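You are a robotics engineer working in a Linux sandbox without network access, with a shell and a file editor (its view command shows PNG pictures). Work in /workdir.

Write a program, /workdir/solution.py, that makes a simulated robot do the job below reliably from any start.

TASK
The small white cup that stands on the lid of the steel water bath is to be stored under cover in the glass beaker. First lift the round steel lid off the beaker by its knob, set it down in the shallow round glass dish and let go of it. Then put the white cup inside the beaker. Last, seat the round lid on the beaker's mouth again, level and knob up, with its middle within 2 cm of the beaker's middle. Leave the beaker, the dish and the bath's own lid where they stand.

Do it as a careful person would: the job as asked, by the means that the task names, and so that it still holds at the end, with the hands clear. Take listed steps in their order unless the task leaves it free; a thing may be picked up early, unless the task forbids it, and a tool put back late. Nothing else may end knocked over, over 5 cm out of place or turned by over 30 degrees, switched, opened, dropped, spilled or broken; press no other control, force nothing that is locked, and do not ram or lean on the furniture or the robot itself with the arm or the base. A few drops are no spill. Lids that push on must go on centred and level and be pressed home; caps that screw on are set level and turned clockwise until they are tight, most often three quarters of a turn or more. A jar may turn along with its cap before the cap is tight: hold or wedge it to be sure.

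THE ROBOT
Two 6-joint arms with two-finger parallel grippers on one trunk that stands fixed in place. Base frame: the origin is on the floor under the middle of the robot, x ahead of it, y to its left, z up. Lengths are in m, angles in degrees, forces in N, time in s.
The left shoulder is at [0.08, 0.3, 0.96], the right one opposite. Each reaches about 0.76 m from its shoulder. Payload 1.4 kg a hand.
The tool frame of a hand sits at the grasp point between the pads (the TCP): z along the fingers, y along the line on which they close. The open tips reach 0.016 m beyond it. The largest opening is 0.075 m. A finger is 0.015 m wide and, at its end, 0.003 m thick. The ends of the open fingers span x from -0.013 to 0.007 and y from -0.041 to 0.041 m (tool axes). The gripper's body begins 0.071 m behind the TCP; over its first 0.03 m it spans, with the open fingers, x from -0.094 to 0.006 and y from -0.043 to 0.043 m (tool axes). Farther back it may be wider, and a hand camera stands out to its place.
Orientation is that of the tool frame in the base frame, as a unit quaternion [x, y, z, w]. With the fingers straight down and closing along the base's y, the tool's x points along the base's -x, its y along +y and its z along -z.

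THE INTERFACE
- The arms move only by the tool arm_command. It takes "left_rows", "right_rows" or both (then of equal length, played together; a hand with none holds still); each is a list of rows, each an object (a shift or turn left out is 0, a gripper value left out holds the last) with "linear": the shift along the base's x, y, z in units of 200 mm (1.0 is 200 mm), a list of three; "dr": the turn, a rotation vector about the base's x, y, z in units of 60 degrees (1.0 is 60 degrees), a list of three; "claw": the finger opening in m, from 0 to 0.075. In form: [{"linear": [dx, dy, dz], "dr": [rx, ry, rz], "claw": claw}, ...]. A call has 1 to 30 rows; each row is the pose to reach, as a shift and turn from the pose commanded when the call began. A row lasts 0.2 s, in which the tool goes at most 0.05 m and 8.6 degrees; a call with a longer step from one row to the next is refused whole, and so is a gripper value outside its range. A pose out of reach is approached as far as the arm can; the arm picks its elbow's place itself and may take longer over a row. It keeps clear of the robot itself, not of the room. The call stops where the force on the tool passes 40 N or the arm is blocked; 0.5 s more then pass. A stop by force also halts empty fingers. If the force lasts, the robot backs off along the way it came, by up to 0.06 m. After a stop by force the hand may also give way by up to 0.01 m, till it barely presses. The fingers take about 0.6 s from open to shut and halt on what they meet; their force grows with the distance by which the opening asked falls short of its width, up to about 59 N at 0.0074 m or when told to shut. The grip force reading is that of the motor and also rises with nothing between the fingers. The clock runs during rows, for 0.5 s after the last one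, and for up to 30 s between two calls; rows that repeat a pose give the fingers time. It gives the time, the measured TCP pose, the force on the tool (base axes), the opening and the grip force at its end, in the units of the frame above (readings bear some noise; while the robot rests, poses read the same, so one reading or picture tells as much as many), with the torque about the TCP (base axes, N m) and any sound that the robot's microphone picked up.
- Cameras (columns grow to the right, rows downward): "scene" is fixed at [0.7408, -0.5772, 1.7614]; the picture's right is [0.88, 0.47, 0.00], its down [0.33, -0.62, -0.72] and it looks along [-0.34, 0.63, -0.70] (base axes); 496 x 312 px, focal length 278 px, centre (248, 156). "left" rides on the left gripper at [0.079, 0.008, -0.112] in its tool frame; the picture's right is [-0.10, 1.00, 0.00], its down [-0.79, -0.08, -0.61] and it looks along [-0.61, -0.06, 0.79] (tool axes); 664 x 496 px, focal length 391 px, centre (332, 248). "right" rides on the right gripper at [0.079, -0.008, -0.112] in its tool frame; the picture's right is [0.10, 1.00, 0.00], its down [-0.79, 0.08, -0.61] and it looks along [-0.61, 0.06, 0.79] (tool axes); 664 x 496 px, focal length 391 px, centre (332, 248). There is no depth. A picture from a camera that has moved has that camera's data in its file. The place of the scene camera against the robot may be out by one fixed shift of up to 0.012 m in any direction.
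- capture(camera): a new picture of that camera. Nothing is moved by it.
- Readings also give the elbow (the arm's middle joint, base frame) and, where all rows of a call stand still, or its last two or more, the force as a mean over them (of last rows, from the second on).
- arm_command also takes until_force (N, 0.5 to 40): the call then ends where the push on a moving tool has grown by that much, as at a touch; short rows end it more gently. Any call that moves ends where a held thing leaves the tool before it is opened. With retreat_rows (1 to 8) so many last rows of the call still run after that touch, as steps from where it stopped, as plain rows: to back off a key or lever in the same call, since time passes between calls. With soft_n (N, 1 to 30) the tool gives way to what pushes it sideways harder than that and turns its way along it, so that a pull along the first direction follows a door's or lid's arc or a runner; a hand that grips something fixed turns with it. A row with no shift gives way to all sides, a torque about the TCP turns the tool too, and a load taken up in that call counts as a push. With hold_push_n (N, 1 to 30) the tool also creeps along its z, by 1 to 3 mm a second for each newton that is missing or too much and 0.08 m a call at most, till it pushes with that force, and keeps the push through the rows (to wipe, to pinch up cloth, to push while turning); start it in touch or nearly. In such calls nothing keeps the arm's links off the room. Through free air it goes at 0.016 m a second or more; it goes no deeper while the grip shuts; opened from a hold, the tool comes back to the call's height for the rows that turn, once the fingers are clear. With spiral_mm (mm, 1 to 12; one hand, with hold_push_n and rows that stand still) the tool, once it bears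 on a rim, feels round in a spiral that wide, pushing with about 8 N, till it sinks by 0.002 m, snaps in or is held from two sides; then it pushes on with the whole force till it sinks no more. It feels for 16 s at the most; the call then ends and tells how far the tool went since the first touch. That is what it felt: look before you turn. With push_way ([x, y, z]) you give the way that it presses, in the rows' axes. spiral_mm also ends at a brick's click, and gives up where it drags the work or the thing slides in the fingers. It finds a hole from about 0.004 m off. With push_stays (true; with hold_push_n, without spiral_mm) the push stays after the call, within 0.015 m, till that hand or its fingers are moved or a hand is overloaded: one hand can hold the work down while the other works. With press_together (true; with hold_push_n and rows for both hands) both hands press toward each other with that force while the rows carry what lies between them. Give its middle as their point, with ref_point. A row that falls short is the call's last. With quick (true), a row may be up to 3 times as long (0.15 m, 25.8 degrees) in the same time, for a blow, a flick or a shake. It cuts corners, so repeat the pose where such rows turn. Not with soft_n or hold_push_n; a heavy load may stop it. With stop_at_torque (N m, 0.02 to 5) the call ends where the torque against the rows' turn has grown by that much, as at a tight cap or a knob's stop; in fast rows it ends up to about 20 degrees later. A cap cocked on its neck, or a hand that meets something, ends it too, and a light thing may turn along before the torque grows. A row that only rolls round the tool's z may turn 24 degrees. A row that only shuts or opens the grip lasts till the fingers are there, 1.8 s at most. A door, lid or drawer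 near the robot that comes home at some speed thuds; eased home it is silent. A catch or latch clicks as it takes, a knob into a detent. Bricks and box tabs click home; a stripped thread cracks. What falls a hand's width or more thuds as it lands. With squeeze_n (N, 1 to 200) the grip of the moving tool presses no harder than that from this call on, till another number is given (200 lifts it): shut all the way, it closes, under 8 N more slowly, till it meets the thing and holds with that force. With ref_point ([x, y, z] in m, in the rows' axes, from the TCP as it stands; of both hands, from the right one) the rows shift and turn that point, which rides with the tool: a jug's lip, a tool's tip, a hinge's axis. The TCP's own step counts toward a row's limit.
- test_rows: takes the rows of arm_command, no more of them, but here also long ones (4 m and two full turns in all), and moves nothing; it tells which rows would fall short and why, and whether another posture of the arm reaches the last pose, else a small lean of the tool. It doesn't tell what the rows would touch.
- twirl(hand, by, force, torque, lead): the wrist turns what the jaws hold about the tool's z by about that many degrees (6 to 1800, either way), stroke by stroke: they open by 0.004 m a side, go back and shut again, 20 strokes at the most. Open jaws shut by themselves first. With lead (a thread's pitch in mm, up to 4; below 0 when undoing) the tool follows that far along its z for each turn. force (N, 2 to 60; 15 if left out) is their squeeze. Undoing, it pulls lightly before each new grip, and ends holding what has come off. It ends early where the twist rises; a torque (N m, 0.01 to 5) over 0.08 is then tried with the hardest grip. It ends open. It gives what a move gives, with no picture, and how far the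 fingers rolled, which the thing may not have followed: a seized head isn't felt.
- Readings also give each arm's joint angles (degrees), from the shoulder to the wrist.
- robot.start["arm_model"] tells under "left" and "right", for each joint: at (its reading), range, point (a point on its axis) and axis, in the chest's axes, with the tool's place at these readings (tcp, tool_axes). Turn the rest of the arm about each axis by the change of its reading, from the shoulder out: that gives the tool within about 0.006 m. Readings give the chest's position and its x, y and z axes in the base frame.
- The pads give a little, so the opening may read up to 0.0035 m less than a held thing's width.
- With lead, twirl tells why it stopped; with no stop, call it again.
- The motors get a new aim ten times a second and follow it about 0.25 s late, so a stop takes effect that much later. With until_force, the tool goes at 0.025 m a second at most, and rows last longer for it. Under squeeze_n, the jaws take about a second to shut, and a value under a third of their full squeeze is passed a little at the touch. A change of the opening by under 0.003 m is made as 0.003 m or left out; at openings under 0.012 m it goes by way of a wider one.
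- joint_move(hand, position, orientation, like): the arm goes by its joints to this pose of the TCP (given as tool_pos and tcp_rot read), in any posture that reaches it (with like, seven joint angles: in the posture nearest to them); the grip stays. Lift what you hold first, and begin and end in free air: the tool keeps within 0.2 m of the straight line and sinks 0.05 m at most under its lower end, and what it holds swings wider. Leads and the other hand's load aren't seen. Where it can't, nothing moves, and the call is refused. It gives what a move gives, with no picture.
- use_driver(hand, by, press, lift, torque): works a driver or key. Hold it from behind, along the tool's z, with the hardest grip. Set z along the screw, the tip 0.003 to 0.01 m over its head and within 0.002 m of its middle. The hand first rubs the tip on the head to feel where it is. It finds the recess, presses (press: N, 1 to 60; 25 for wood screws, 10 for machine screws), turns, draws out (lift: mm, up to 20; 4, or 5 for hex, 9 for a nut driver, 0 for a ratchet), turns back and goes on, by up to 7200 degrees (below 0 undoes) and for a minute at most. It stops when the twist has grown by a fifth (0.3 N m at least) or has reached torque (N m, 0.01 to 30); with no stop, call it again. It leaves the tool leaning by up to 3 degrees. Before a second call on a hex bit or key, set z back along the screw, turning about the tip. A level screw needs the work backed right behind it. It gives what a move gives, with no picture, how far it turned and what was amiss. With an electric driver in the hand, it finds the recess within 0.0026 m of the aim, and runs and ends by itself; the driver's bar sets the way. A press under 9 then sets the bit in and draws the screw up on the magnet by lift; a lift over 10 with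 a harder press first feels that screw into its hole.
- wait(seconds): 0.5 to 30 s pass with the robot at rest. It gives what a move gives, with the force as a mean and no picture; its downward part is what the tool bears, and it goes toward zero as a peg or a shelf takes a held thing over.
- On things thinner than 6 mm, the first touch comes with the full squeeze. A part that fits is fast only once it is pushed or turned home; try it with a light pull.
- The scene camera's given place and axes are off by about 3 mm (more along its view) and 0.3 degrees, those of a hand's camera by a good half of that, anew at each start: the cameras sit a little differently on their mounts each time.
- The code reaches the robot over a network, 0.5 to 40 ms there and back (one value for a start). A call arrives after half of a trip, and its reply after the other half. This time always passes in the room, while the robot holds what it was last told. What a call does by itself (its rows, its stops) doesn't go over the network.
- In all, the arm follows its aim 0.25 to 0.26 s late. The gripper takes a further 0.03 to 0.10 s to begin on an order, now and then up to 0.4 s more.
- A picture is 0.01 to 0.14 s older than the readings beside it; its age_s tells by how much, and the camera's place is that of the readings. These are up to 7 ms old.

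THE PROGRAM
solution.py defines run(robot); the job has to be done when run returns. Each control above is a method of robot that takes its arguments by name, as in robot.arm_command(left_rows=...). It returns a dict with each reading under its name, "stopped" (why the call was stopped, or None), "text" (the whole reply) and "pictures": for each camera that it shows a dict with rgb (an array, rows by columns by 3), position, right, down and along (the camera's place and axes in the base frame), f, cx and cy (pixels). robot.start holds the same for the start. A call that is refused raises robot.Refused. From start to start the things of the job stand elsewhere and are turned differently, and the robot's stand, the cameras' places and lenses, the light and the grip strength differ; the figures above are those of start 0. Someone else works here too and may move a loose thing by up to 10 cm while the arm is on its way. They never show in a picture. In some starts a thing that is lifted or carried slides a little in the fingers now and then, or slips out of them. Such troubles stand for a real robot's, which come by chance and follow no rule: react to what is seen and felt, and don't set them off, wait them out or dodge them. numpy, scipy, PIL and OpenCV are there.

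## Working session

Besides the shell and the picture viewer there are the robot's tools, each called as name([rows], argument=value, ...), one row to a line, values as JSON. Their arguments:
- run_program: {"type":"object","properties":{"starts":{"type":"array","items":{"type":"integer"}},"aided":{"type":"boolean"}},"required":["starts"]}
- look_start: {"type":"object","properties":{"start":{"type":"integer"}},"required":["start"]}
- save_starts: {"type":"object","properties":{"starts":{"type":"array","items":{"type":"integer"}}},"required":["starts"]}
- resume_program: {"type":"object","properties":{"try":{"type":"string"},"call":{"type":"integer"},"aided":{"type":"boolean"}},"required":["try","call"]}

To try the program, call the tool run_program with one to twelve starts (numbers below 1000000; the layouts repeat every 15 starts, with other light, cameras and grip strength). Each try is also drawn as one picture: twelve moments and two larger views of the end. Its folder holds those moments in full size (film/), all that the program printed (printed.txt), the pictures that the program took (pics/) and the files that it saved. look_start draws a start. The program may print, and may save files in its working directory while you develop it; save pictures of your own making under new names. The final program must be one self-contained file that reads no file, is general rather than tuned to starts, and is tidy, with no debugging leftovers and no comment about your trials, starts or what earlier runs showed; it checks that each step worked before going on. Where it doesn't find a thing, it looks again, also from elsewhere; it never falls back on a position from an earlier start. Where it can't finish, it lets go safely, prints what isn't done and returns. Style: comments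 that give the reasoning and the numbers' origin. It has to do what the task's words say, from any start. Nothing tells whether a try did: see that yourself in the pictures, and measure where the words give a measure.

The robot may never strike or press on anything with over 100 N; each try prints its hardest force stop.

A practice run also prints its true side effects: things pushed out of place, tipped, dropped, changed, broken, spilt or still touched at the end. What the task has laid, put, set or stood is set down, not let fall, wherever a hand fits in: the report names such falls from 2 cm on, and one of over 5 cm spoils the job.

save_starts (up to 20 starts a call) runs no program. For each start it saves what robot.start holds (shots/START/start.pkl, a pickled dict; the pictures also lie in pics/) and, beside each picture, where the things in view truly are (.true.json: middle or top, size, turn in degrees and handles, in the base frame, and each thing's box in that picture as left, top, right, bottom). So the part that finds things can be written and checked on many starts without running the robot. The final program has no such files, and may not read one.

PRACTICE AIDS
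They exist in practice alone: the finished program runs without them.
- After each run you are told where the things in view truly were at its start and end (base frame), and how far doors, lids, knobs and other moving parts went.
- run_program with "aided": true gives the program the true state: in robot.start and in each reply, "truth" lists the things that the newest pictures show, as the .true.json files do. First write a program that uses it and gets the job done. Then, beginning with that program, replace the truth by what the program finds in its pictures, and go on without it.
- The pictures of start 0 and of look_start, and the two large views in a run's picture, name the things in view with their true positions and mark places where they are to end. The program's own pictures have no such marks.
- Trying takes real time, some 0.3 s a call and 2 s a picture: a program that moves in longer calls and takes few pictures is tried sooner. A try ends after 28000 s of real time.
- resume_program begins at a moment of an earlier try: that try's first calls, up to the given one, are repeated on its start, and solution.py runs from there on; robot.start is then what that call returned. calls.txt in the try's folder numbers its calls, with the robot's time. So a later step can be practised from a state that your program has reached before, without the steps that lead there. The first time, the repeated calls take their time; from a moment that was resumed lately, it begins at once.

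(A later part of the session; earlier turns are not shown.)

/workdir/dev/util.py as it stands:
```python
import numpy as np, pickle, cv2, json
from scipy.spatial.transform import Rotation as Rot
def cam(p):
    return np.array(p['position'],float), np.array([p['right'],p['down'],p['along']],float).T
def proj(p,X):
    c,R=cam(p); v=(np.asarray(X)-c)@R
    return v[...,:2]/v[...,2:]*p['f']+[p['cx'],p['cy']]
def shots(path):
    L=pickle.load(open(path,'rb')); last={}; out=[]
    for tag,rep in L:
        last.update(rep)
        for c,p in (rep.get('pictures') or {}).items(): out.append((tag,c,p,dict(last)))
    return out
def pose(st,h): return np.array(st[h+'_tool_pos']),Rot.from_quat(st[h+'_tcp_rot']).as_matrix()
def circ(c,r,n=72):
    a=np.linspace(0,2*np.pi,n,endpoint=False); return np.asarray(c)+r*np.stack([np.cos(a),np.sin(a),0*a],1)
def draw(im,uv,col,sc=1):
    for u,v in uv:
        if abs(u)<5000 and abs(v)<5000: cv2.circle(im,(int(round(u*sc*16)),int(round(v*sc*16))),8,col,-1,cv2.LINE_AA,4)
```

```bash
cd /workdir; cat dev/manh.py; cat dev/e2.py; cat dev/e3.py; cat dev/sheet.py
```

```text
import sys,glob; sys.path.insert(0,'dev')
from util import *; from kin import Kin
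np.set_printoptions(precision=2,suppress=True,linewidth=200)
lsd=cv2.createLineSegmentDetector()
def manh(p):
    g=cv2.cvtColor(p['rgb'],cv2.COLOR_RGB2GRAY)
    S=lsd.detect(g)[0][:,0].astype(float)+0.5
    ln=np.hypot(S[:,0]-S[:,2],S[:,1]-S[:,3])
    mid=(S[:,1]+S[:,3])/2
    k=(ln>18); S=S[k]; ln=ln[k]
    c,R=cam(p)
    a=np.c_[(S[:,:2]-[p['cx'],p['cy']])/p['f'],np.ones(len(S))]@R.T; b=np.c_[(S[:,2:]-[p['cx'],p['cy']])/p['f'],np.ones(len(S))]@R.T
    n=np.cross(a,b); n/=np.linalg.norm(n,axis=1)[:,None]
    g=np.radians(np.arange(-8,8.1,1.0)); W=np.stack(np.meshgrid(g,g,g,indexing='ij'),-1).reshape(-1,3)
    E=Rot.from_rotvec(W).as_matrix()
    d=np.abs(np.einsum('kij,nj->kni',E,n)).min(2)
    sc=(np.minimum(ln,120)*np.exp(-(d/0.012)**2/2)).sum(1); E=E[np.argmax(sc)]
    for s in (0.012,0.01,0.008,0.006,0.005,0.005):
        m=n@E.T; ax=np.abs(m).argmin(1); r=m[np.arange(len(m)),ax]; J=np.cross(m,np.eye(3)[ax])
        w=np.minimum(ln,120)**2*np.exp(-(r/s)**2/2)/30**2/0.005**2
        H=J.T@(J*w[:,None])+np.eye(3)*100
        E=Rot.from_rotvec(-np.linalg.solve(H,J.T@(w*r))).as_matrix()@E
    return E,np.degrees(np.sqrt(np.diag(np.linalg.inv(H))))
if __name__=='__main__':
  for f in sys.argv[1:]:
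    S=shots(f); print(f)
    for tag,c,p,st in S:
        if c=='scene' or tag=='start': continue
        E,sd=manh(p); t,R=pose(st,c); w=Rot.from_matrix(E).as_rotvec()
        print(c[0],np.array(st[c+'_joint angles'])[[0,1,3,4,5,6]].round().astype(int),'base',np.degrees(w),'tool',np.degrees(R.T@w),'sd',sd.max().round(2))
def az(h,p): return np.degrees(np.arctan2(p[1]-(0.3 if h=='left' else -0.3),p[0]-0.06))
def run(robot):
    b=Bot(robot); up=np.array([0,0,1.])
    def T(n):
        t=b.truth[n]; print('   truth',n,t['centre'],'tilt',t.get('tilt'),t.get('foot_top_z')); return np.array(t['centre'])
    def fine(h,p,R,n=2,**k):
        for i in range(n): b.go(h,p,R,**(k if i==0 else {}))
    try:
        for h in ('right','left'):
            p,R=b.pose(h); rep=b.go(h,[p[0]-0.02,p[1],1.02],tag='up')
        K=T('plug')+[0,0,0.009-0.002]; D=T('petri dish'); B=T('lab beaker')
        R=ori(az('right',K),38); G=np.array([-0.003,0,0.007])
        b.go('right',[0.40,-0.25,1.12],R,tag='view',claw=0.05); b.cap('right')
        b.go('right',K-R@G+[-0.02,0,0.03],R,tag='pre'); b.cap('right')
        fine('right',K-R@G,R,tag='at',step=0.01); b.cap('right')
        b.grip('right',0.0,squeeze_n=25); b.cap('right'); T('plug')
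        b.go('right',K-R@G+[0,0,0.025],R,tag='lift',step=0.008); b.cap('right'); T('plug')
        b.go('right',K-R@G+[-0.09,-0.05,0.03],R,tag='back'); b.cap('right'); T('plug')
        R2=ori(az('right',D),38); K2=np.array([D[0],D[1],0.902+0.020])
        b.go('right',K2-R2@G+[0,0,0.10],R2,tag='over dish'); b.cap('right'); T('plug')
        b.go('right',K2-R2@G+[0,0,0.03],R2,tag='over dish'); b.cap('right'); e=T('plug')-D; e[2]=0
        for z in (0.012,0.006,0.002,-0.002,-0.006):
            b.go('right',K2-R2@G-e+[0,0,z],R2,tag='down',step=0.005,hold=2); b.cap('right'); T('plug')
        b.grip('right',0.045); b.cap('right'); T('plug')
        b.go('right',K2-R2@G+[0,0,0.04],R2,tag='off',step=0.015); b.cap('right'); T('plug')
        b.go('right',K2-R2@G+[-0.02,0,0.14],ori(0,25),tag='off'); b.cap('right'); T('plug')
        b.go('right',[0.50,-0.19,1.07],ori(14,30),tag='view',claw=0.003); b.cap('right')
        B=T('lab beaker'); M=np.array([B[0],B[1],0.995]); tip=np.array([-0.001,0,0.016])
        R=ori(az('right',B),35)
        b.go('right',M-R@tip+[0,0,0.02],R,tag='over beaker'); b.cap('right')
        for d,pit in ((0.01,31),(0.025,28),(0.035,27),(0.04,26),(0.045,25),(0.05,25),(0.055,25)):
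            R=ori(az('right',B),pit); rep=b.go('right',M-R@tip-up*d,R,tag=f'in {d}',step=0.005,hold=2); b.cap('right'); T('lab beaker')
        R=ori(az('right',B),35)
        b.go('right',M-R@tip+[0,0,0.02],R,tag='out',step=0.01)
        b.go('right',[0.36,-0.3,1.10],ori(0,30),tag='park')
        C=T('small white cup')+[0,0.007,0.008]
        b.go('left',[0.33,0.3,1.15],ori(0,45),tag='view',claw=0.042)
        b.go('left',[0.45,0.35,1.28],ori(-8,66),tag='view'); b.cap('left')
        R=ori(-10,68); Gc=np.array([-0.002,0,0.006])
        b.go('left',C-R@Gc+[-0.05,0.008,0.045],R,tag='pre'); b.cap('left')
        b.go('left',C-R@Gc+[-0.025,0.004,0.03],R,tag='pre',step=0.01); b.cap('left')
        fine('left',C-R@Gc+[0,0,0.005],R,tag='at',step=0.008); b.cap('left'); b.cap('scene'); T('small white cup')
        b.grip('left',0.0,squeeze_n=8); b.cap('left'); T('small white cup')
        b.go('left',C-R@Gc+[-0.02,0.003,0.03],R,tag='lift',step=0.008); b.cap('left'); T('small white cup')
        b.go('left',C-R@Gc+[-0.10,0.003,0.04],R,tag='lift',step=0.02); b.cap('left'); T('small white cup')
    finally: b.save()
def az(h,p): return np.degrees(np.arctan2(p[1]-(0.3 if h=='left' else -0.3),p[0]-0.06))
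def run(robot):
    b=Bot(robot); up=np.array([0,0,1.])
    def T(n):
        t=b.truth[n]; return np.array(t['centre'])
    try:
        for h in ('right','left'):
            p,R=b.pose(h); rep=b.go(h,[p[0]-0.02,p[1],1.025],tag='up')
        b.go('left',[0.27,0.3,1.15],ori(0,45),tag='view')
        b.go('left',[0.33,0.30,1.32],ori(0,64),tag='view'); b.cap('left')
        C=T('small white cup')
        for d,y,z,yaw,pit in ((0.2,0,0.10,0,62),(0.14,0,0.07,0,62),(0.10,0,0.06,0,70),(0.06,-0.005,0.06,0,70),(0.07,0,0.055,-10,66),(0.1,-0.1,0.08,10,66),(0.2,-0.05,0.10,20,60)):
            b.go('left',C+[-d,y,z],ori(yaw,pit),claw=0.04,tag='cup'); b.cap('left')
        b.go('left',[0.3,0.3,1.2],ori(0,55),tag='back')
        b.go('left',[0.32,0.1,1.08],ori(-40,45),tag='back'); b.cap('left')
        b.go('left',[0.33,0.05,1.0],ori(-20,66),tag='low'); b.cap('left')
        b.go('left',[0.3,0.3,1.1],ori(0,45),tag='back')
        for yaw in (-25,0,30):
            a=np.radians(yaw); b.go('right',[0.06+0.27*np.cos(a),-0.3+0.27*np.sin(a),1.12],ori(yaw,27),tag='survey',claw=0.075); b.cap('right')
        K=T('plug')+[0,0,0.009]; D=T('petri dish')
        for d,z,dy,pit in ((0.12,0.07,0,30),(0.06,0.05,0,35),(0.03,0.04,0,42),(0.02,0.03,15,45),(0.04,0.05,-15,40)):
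            a=np.radians(az('right',K)); b.go('right',K+[-d*np.cos(a),-d*np.sin(a),z],ori(az('right',K)+dy,pit),claw=0.05,tag='lid'); b.cap('right')
        a=np.radians(az('right',D))
        b.go('right',D+[-0.08*np.cos(a),-0.08*np.sin(a),0.16],ori(az('right',D),25),tag='dish'); b.cap('right')
        b.go('right',D+[-0.02*np.cos(a),-0.02*np.sin(a),0.08],ori(az('right',D),30),tag='dish'); b.cap('right')
    finally: b.save()
import cv2, numpy as np, sys
# sheet.py out cols scale files...
out,cols,sc=sys.argv[1],int(sys.argv[2]),float(sys.argv[3]); ims=[]
for f in sys.argv[4:]:
    im=cv2.imread(f)
    if im.shape[0]==496: im=im[::-1,::-1].copy()
    else:
        c=np.zeros((496,664,3),np.uint8); r=cv2.resize(im,(664,int(664*im.shape[0]/im.shape[1]))); c[:min(496,len(r))]=r[:496]; im=c
    im=cv2.resize(im,None,fx=sc,fy=sc,interpolation=cv2.INTER_AREA if sc<1 else cv2.INTER_CUBIC)
    cv2.putText(im,f.split('/')[-1][:-4],(5,18),0,0.6,(0,255,255),2); ims.append(im)
while len(ims)%cols: ims.append(np.zeros_like(ims[0]))
cv2.imwrite(out,np.vstack([np.hstack(ims[i:i+cols]) for i in range(0,len(ims),cols)]))
```

```bash
cd /workdir; ls runs/004_start0/pics runs/005_start4/pics; python dev/sheet.py dev/a.png 3 0.8 $(ls runs/005_start4/pics/*right*.png | head -12)
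```

```text
runs/004_start0/pics:
000_left.json
000_left.png
000_right.json
000_right.png
000_scene.json
000_scene.png
005_right.json
005_right.png
007_right.json
007_right.png
010_right.json
010_right.png
013_right.json
013_right.png
015_right.json
015_right.png
017_right.json
017_right.png
019_right.json
019_right.png
022_right.json
022_right.png
024_right.json
024_right.png
026_right.json
026_right.png
028_right.json
028_right.png
031_right.json
031_right.png
033_right.json
033_right.png
035_right.json
035_right.png
037_right.json
037_right.png
040_right.json
040_right.png
042_right.json
042_right.png
044_right.json
044_right.png
047_right.json
047_right.png
049_right.json
049_right.png
051_right.json
051_right.png
053_right.json
053_right.png
056_right.json
056_right.png
058_right.json
058_right.png
060_right.json
060_right.png
066_left.json
066_left.png
069_left.json
069_left.png
071_left.json
071_left.png
074_left.json
074_left.png
075_scene.json
075_scene.png
077_left.json
077_left.png
079_left.json
079_left.png
082_left.json
082_left.png

runs/005_start4/pics:
000_left.json
000_left.png
000_right.json
000_right.png
000_scene.json
000_scene.png
006_left.json
006_left.png
008_left.json
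008_left.png
010_left.json
010_left.png
012_left.json
012_left.png
015_left.json
015_left.png
017_left.json
017_left.png
019_left.json
019_left.png
021_left.json
021_left.png
025_left.json
025_left.png
027_left.json
027_left.png
031_right.json
031_right.png
033_right.json
033_right.png
036_right.json
036_right.png
038_right.json
038_right.png
040_right.json
040_right.png
042_right.json
042_right.png
045_right.json
045_right.png
047_right.json
047_right.png
049_right.json
049_right.png
052_right.json
052_right.png
```

View /workdir/dev/a.png

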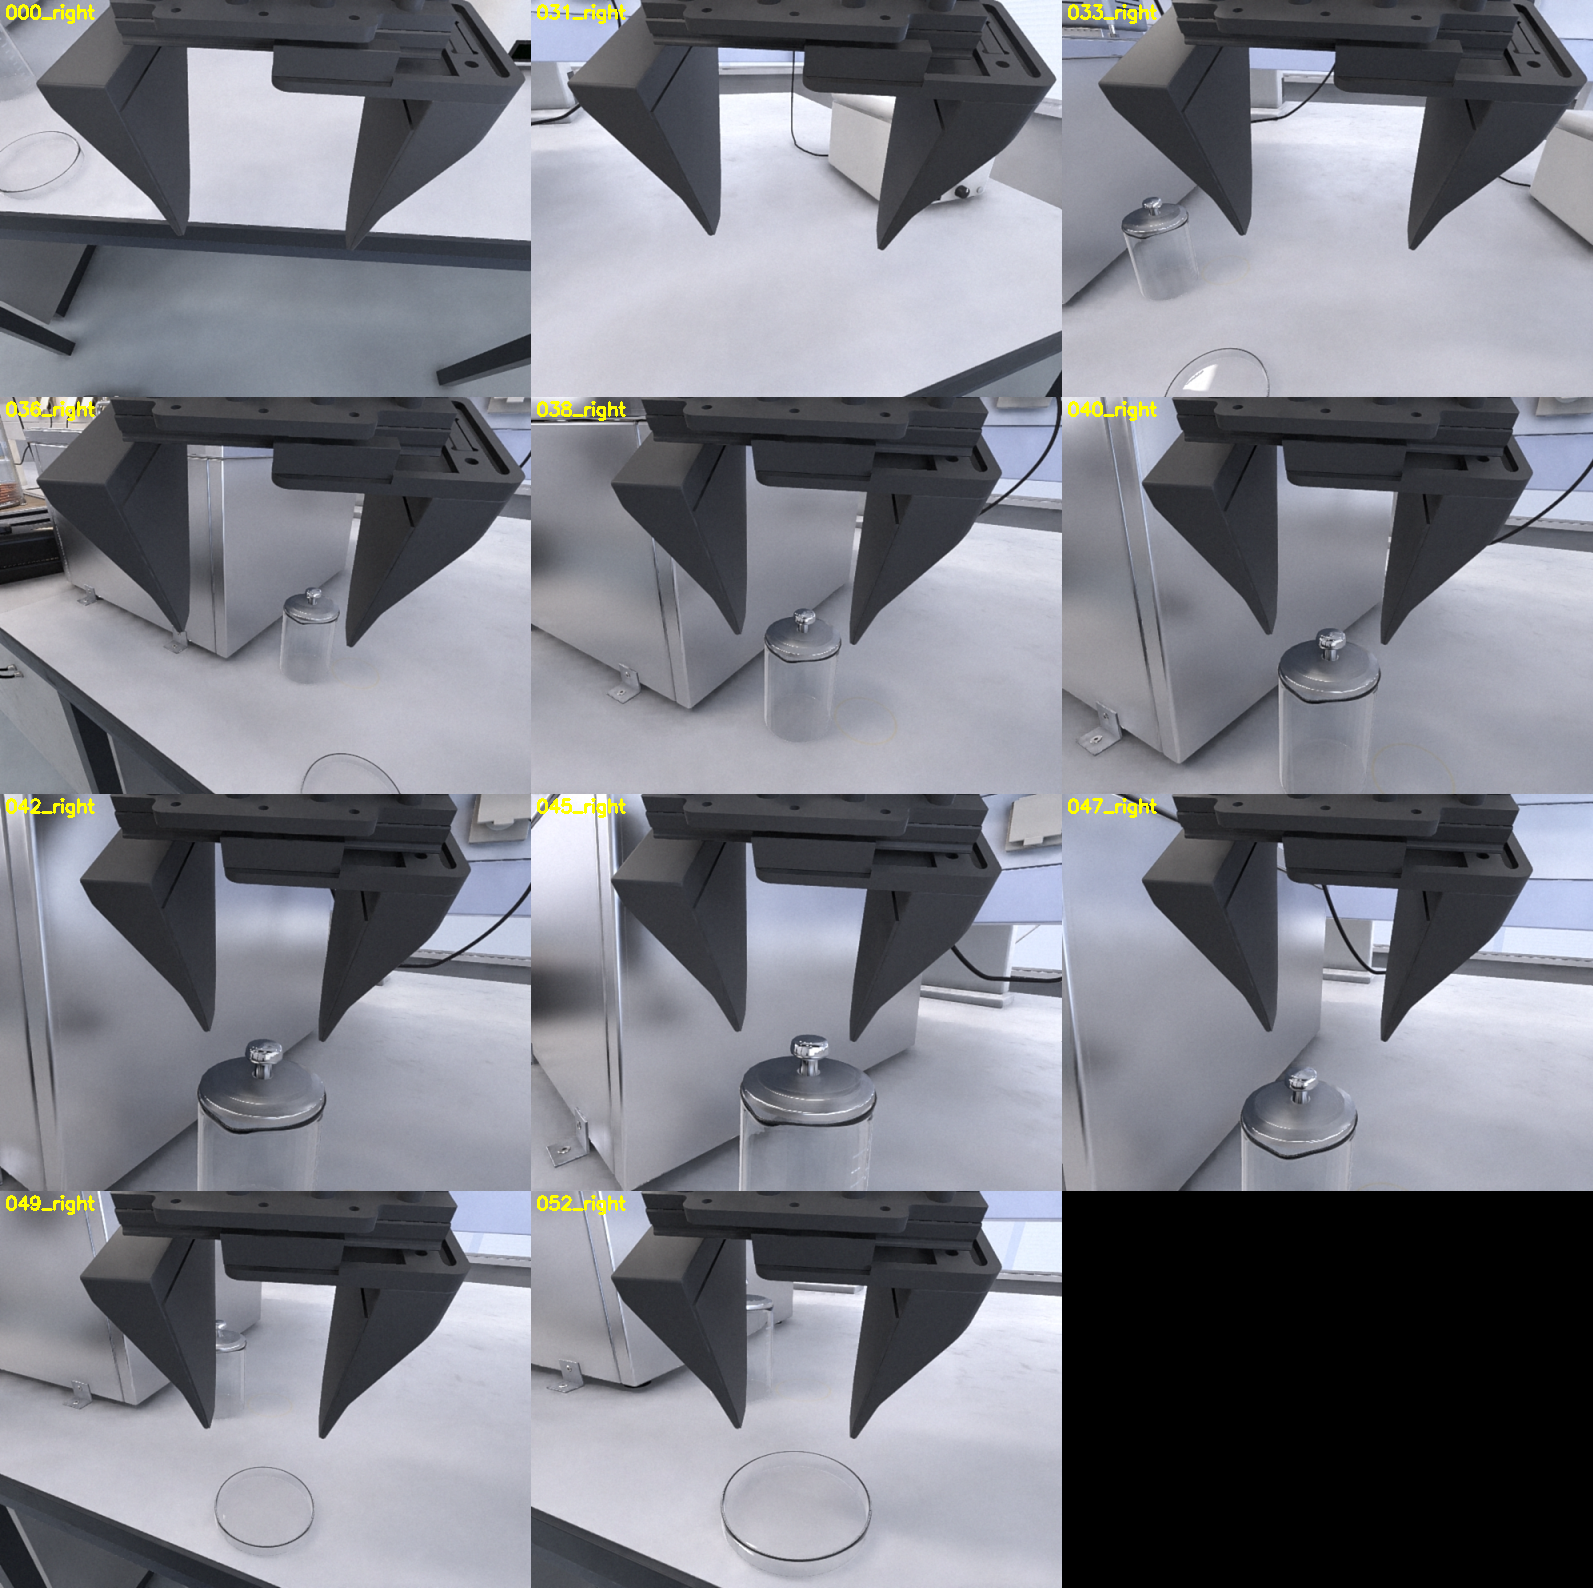

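View /workdir/start0/pics/000_scene.png

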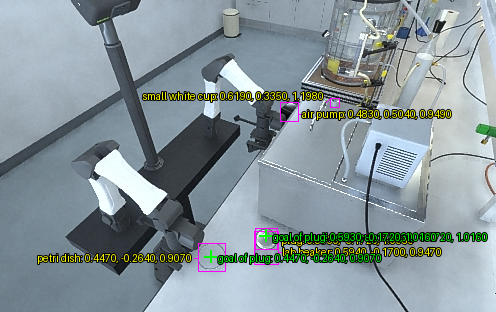

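```bash
cd /workdir; python dev/sheet.py dev/a.png 3 0.8 $(ls runs/005_start4/pics/*left*.png | tail -10) runs/004_start0/pics/074_left.png runs/004_start0/pics/082_left.png; python - <<'E'
import json,glob
for s in range(15):
    f=glob.glob(f'shots/{s}/pics/*scene*.true.json')+glob.glob(f'shots/{s}/*scene*.true.json')
    d=json.load(open(f[0]))
    if s==0: print(d)
    T=d if isinstance(d,list) else d.get('things',d)
    print(s,[(t['name'][:5],t.get('centre')) for t in T])
E
```

```text
{'time_s': 0.0, 'things': [{'name': 'plug', 'centre': [0.593, -0.172, 1.008], 'size': [0.068, 0.068, 0.027], 'yaw': -115.0, 'tilt': 0, 'foot_top_z': [0.995, 1.022], 'handles': [[0.593, -0.172, 1.017]], 'box': [255, 228, 277, 249]}, {'name': 'petri dish', 'centre': [0.447, -0.264, 0.907], 'size': [0.088, 0.088, 0.014], 'yaw': 127.0, 'tilt': 0, 'foot_top_z': [0.9, 0.914], 'box': [198, 243, 225, 271]}, {'name': 'small white cup', 'centre': [0.619, 0.335, 1.198], 'size': [0.03, 0.029, 0.021], 'yaw': -90.0, 'tilt': 0, 'foot_top_z': [1.187, 1.208], 'box': [330, 98, 339, 107]}, {'name': 'lab beaker', 'centre': [0.594, -0.17, 0.947], 'size': [0.075, 0.071, 0.095], 'yaw': -115.0, 'tilt': 0, 'foot_top_z': [0.9, 0.995], 'box': [254, 231, 278, 264]}, {'name': 'air pump', 'centre': [0.483, 0.504, 0.949], 'size': [0.237, 0.108, 0.098], 'yaw': -15.0, 'tilt': 0, 'foot_top_z': [0.9, 0.998], 'box': [280, 102, 298, 121]}, {'name': 'outer rig lead', 'centre': [0.384, 0.697, 0.781], 'corners': [[0.449, 0.672, 0.558], [0.45, 0.814, 0.923], [0.45, 0.814, 0.923], [0.342, 0.678, 0.817]], 'top_z': 0.923}]}
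0 [('plug', [0.593, -0.172, 1.008]), ('petri', [0.447, -0.264, 0.907]), ('small', [0.619, 0.335, 1.198]), ('lab b', [0.594, -0.17, 0.947]), ('air p', [0.483, 0.504, 0.949]), ('outer', [0.384, 0.697, 0.781])]
1 [('plug', [0.464, -0.189, 1.008]), ('petri', [0.474, -0.405, 0.907]), ('small', [0.619, 0.335, 1.198]), ('lab b', [0.465, -0.188, 0.947]), ('air p', [0.483, 0.504, 0.949]), ('air p', [0.468, 0.503, 1.004]), ('outer', [0.384, 0.697, 0.781]), ('inner', [0.387, 0.722, 0.779])]
2 [('plug', [0.514, -0.16, 1.008]), ('petri', [0.534, -0.368, 0.907]), ('small', [0.619, 0.335, 1.198]), ('lab b', [0.515, -0.158, 0.947]), ('air p', [0.483, 0.504, 0.949]), ('air p', [0.468, 0.503, 1.004]), ('outer', [0.384, 0.697, 0.781])]
3 [('plug', [0.554, -0.229, 1.008]), ('petri', [0.56, -0.372, 0.907]), ('small', [0.619, 0.335, 1.198]), ('lab b', [0.554, -0.231, 0.947]), ('air p', [0.483, 0.504, 0.949]), ('air p', [0.468, 0.503, 1.004]), ('outer', [0.384, 0.697, 0.781]), ('inner', [0.387, 0.722, 0.779])]
4 [('plug', [0.516, -0.089, 1.008]), ('petri', [0.373, -0.208, 0.907]), ('small', [0.569, 0.385, 1.198]), ('lab b', [0.514, -0.089, 0.947]), ('steel', [0.565, 0.21, 1.207]), ('air p', [0.433, 0.554, 0.949]), ('rotam', [0.56, 0.453, 1.288])]
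5 [('plug', [0.527, -0.103, 1.008]), ('petri', [0.392, -0.236, 0.907]), ('small', [0.569, 0.435, 1.198]), ('lab b', [0.528, -0.104, 0.947]), ('steel', [0.565, 0.26, 1.207]), ('air p', [0.433, 0.604, 0.949]), ('rotam', [0.56, 0.503, 1.288])]
6 [('plug', [0.454, -0.244, 1.008]), ('petri', [0.596, -0.353, 0.907]), ('small', [0.619, 0.335, 1.198]), ('lab b', [0.453, -0.246, 0.947]), ('air p', [0.483, 0.504, 0.949]), ('air p', [0.468, 0.503, 1.004])]
7 [('plug', [0.513, -0.386, 1.008]), ('petri', [0.467, -0.498, 0.907]), ('small', [0.619, 0.235, 1.198]), ('lab b', [0.514, -0.388, 0.947]), ('air p', [0.483, 0.404, 0.949]), ('outer', [0.384, 0.597, 0.781]), ('inner', [0.387, 0.622, 0.779])]
8 [('plug', [0.519, -0.132, 1.008]), ('petri', [0.579, -0.313, 0.907]), ('small', [0.619, 0.335, 1.198]), ('lab b', [0.52, -0.13, 0.947]), ('air p', [0.483, 0.504, 0.949]), ('air p', [0.468, 0.503, 1.004])]
9 [('plug', [0.504, -0.114, 1.008]), ('petri', [0.384, -0.216, 0.907]), ('small', [0.569, 0.385, 1.198]), ('lab b', [0.502, -0.114, 0.947]), ('steel', [0.565, 0.21, 1.207]), ('air p', [0.433, 0.554, 0.949]), ('rotam', [0.56, 0.453, 1.288])]
10 [('plug', [0.466, -0.143, 1.008]), ('petri', [0.511, -0.297, 0.907]), ('small', [0.619, 0.335, 1.198]), ('lab b', [0.468, -0.143, 0.947]), ('air p', [0.483, 0.504, 0.949]), ('air p', [0.468, 0.503, 1.004]), ('outer', [0.384, 0.697, 0.781])]
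11 [('plug', [0.419, -0.167, 1.008]), ('petri', [0.433, -0.401, 0.907]), ('small', [0.569, 0.285, 1.198]), ('lab b', [0.419, -0.169, 0.947]), ('air p', [0.433, 0.454, 0.949]), ('steel', [0.565, 0.11, 1.207]), ('rotam', [0.56, 0.353, 1.288]), ('centr', [0.652, 0.438, 1.226])]
12 [('plug', [0.525, -0.3, 1.008]), ('petri', [0.429, -0.439, 0.907]), ('lab b', [0.526, -0.301, 0.947]), ('air p', [0.418, 0.453, 1.004]), ('air p', [0.433, 0.454, 0.949]), ('steel', [0.565, 0.11, 1.207]), ('beige', [0.7, 0.437, 1.125]), ('outer', [0.334, 0.647, 0.781]), ('beige', [0.611, 0.587, 0.913])]
13 [('plug', [0.461, -0.084, 1.008]), ('petri', [0.493, -0.346, 0.907]), ('small', [0.569, 0.435, 1.198]), ('lab b', [0.46, -0.085, 0.947]), ('steel', [0.565, 0.26, 1.207]), ('air p', [0.433, 0.604, 0.949]), ('rotam', [0.56, 0.503, 1.288])]
14 [('plug', [0.387, -0.158, 1.008]), ('petri', [0.472, -0.335, 0.907]), ('small', [0.569, 0.385, 1.198]), ('lab b', [0.388, -0.16, 0.947]), ('steel', [0.565, 0.21, 1.207]), ('air p', [0.433, 0.554, 0.949]), ('rotam', [0.56, 0.453, 1.288])]
```

View /workdir/dev/a.png

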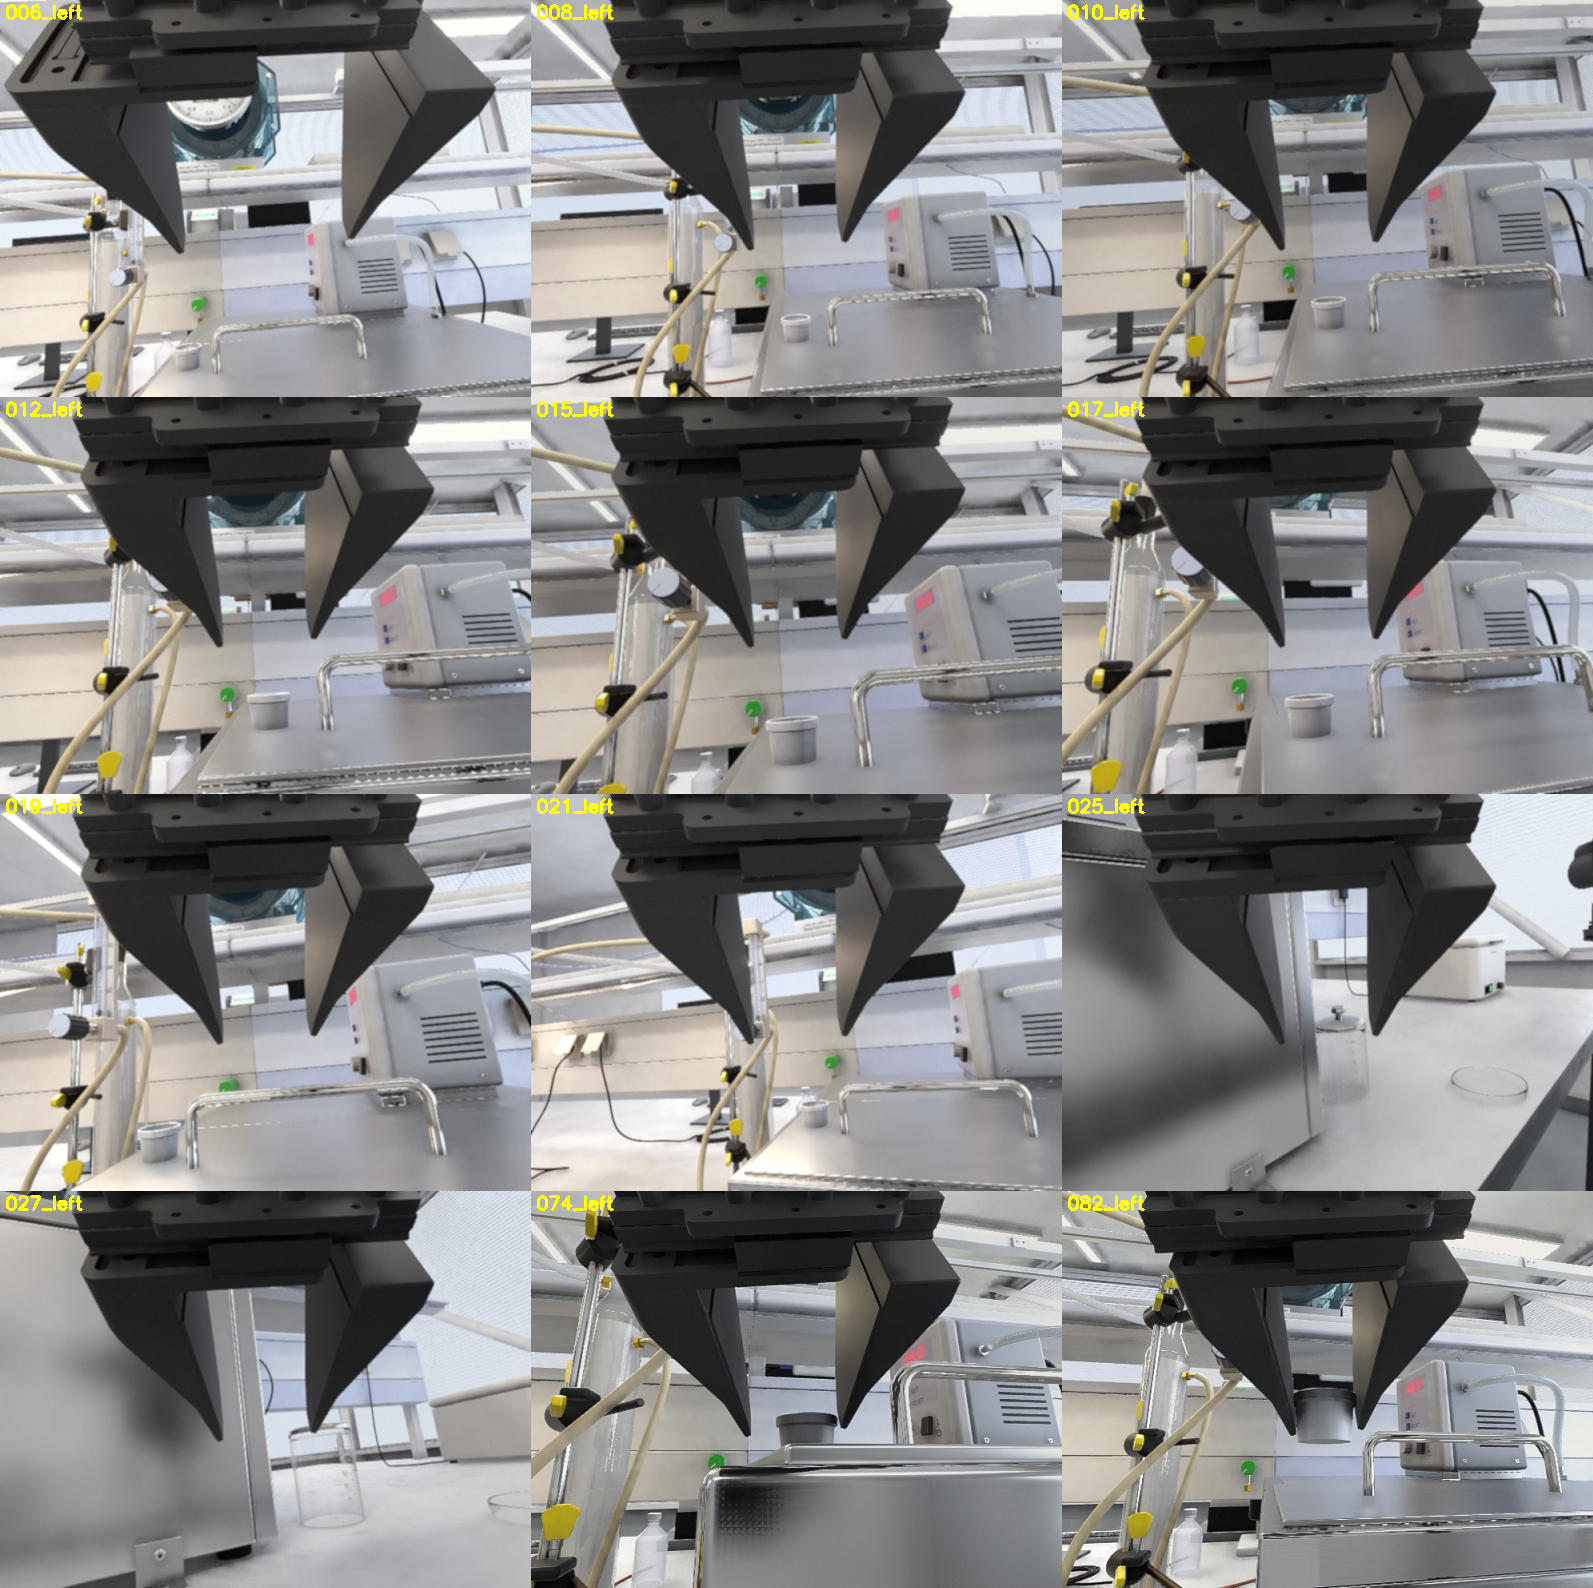

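```bash
cd /workdir; cat > dev/zoom.py <<'E'
import sys; sys.path.insert(0,'dev')
from util import *
# zoom.py out  run:idx:u:v:half ...   (u,v in upright picture)
def crop(f,u,v,h,S=400):
    im=cv2.imread(f)[::-1,::-1]
    M=np.array([[S/2/h,0,S/2-u*S/2/h],[0,S/2/h,S/2-v*S/2/h]])
    o=cv2.warpAffine(np.ascontiguousarray(im),M,(S,S),flags=cv2.INTER_CUBIC); cv2.putText(o,f.split('/')[1][4:]+' '+f.split('/')[-1][:3],(4,16),0,0.5,(0,0,255),1); return o
if __name__=='__main__':
    ims=[]
    for a in sys.argv[2:]:
        r,n,u,v,h=a.split(':'); ims.append(crop(f'runs/{r}/pics/{n}.png',float(u),float(v),float(h),520))
    while len(ims)%3: ims.append(ims[0]*0)
    cv2.imwrite(sys.argv[1],np.vstack([np.hstack(ims[i:i+3]) for i in range(0,len(ims),3)]))
E
python dev/zoom.py dev/a.png 005_start4:042_right:328:385:100 005_start4:045_right:345:385:100 005_start4:036_right:388:290:70 005_start4:052_right:332:400:110 005_start4:015_left:328:430:50 005_start4:008_left:330:410:35; python dev/sheet.py dev/b.png 4 0.6 $(ls runs/004_start0/pics/*right*.png | sed -n '2,25p')
```

```text
(no output)
```

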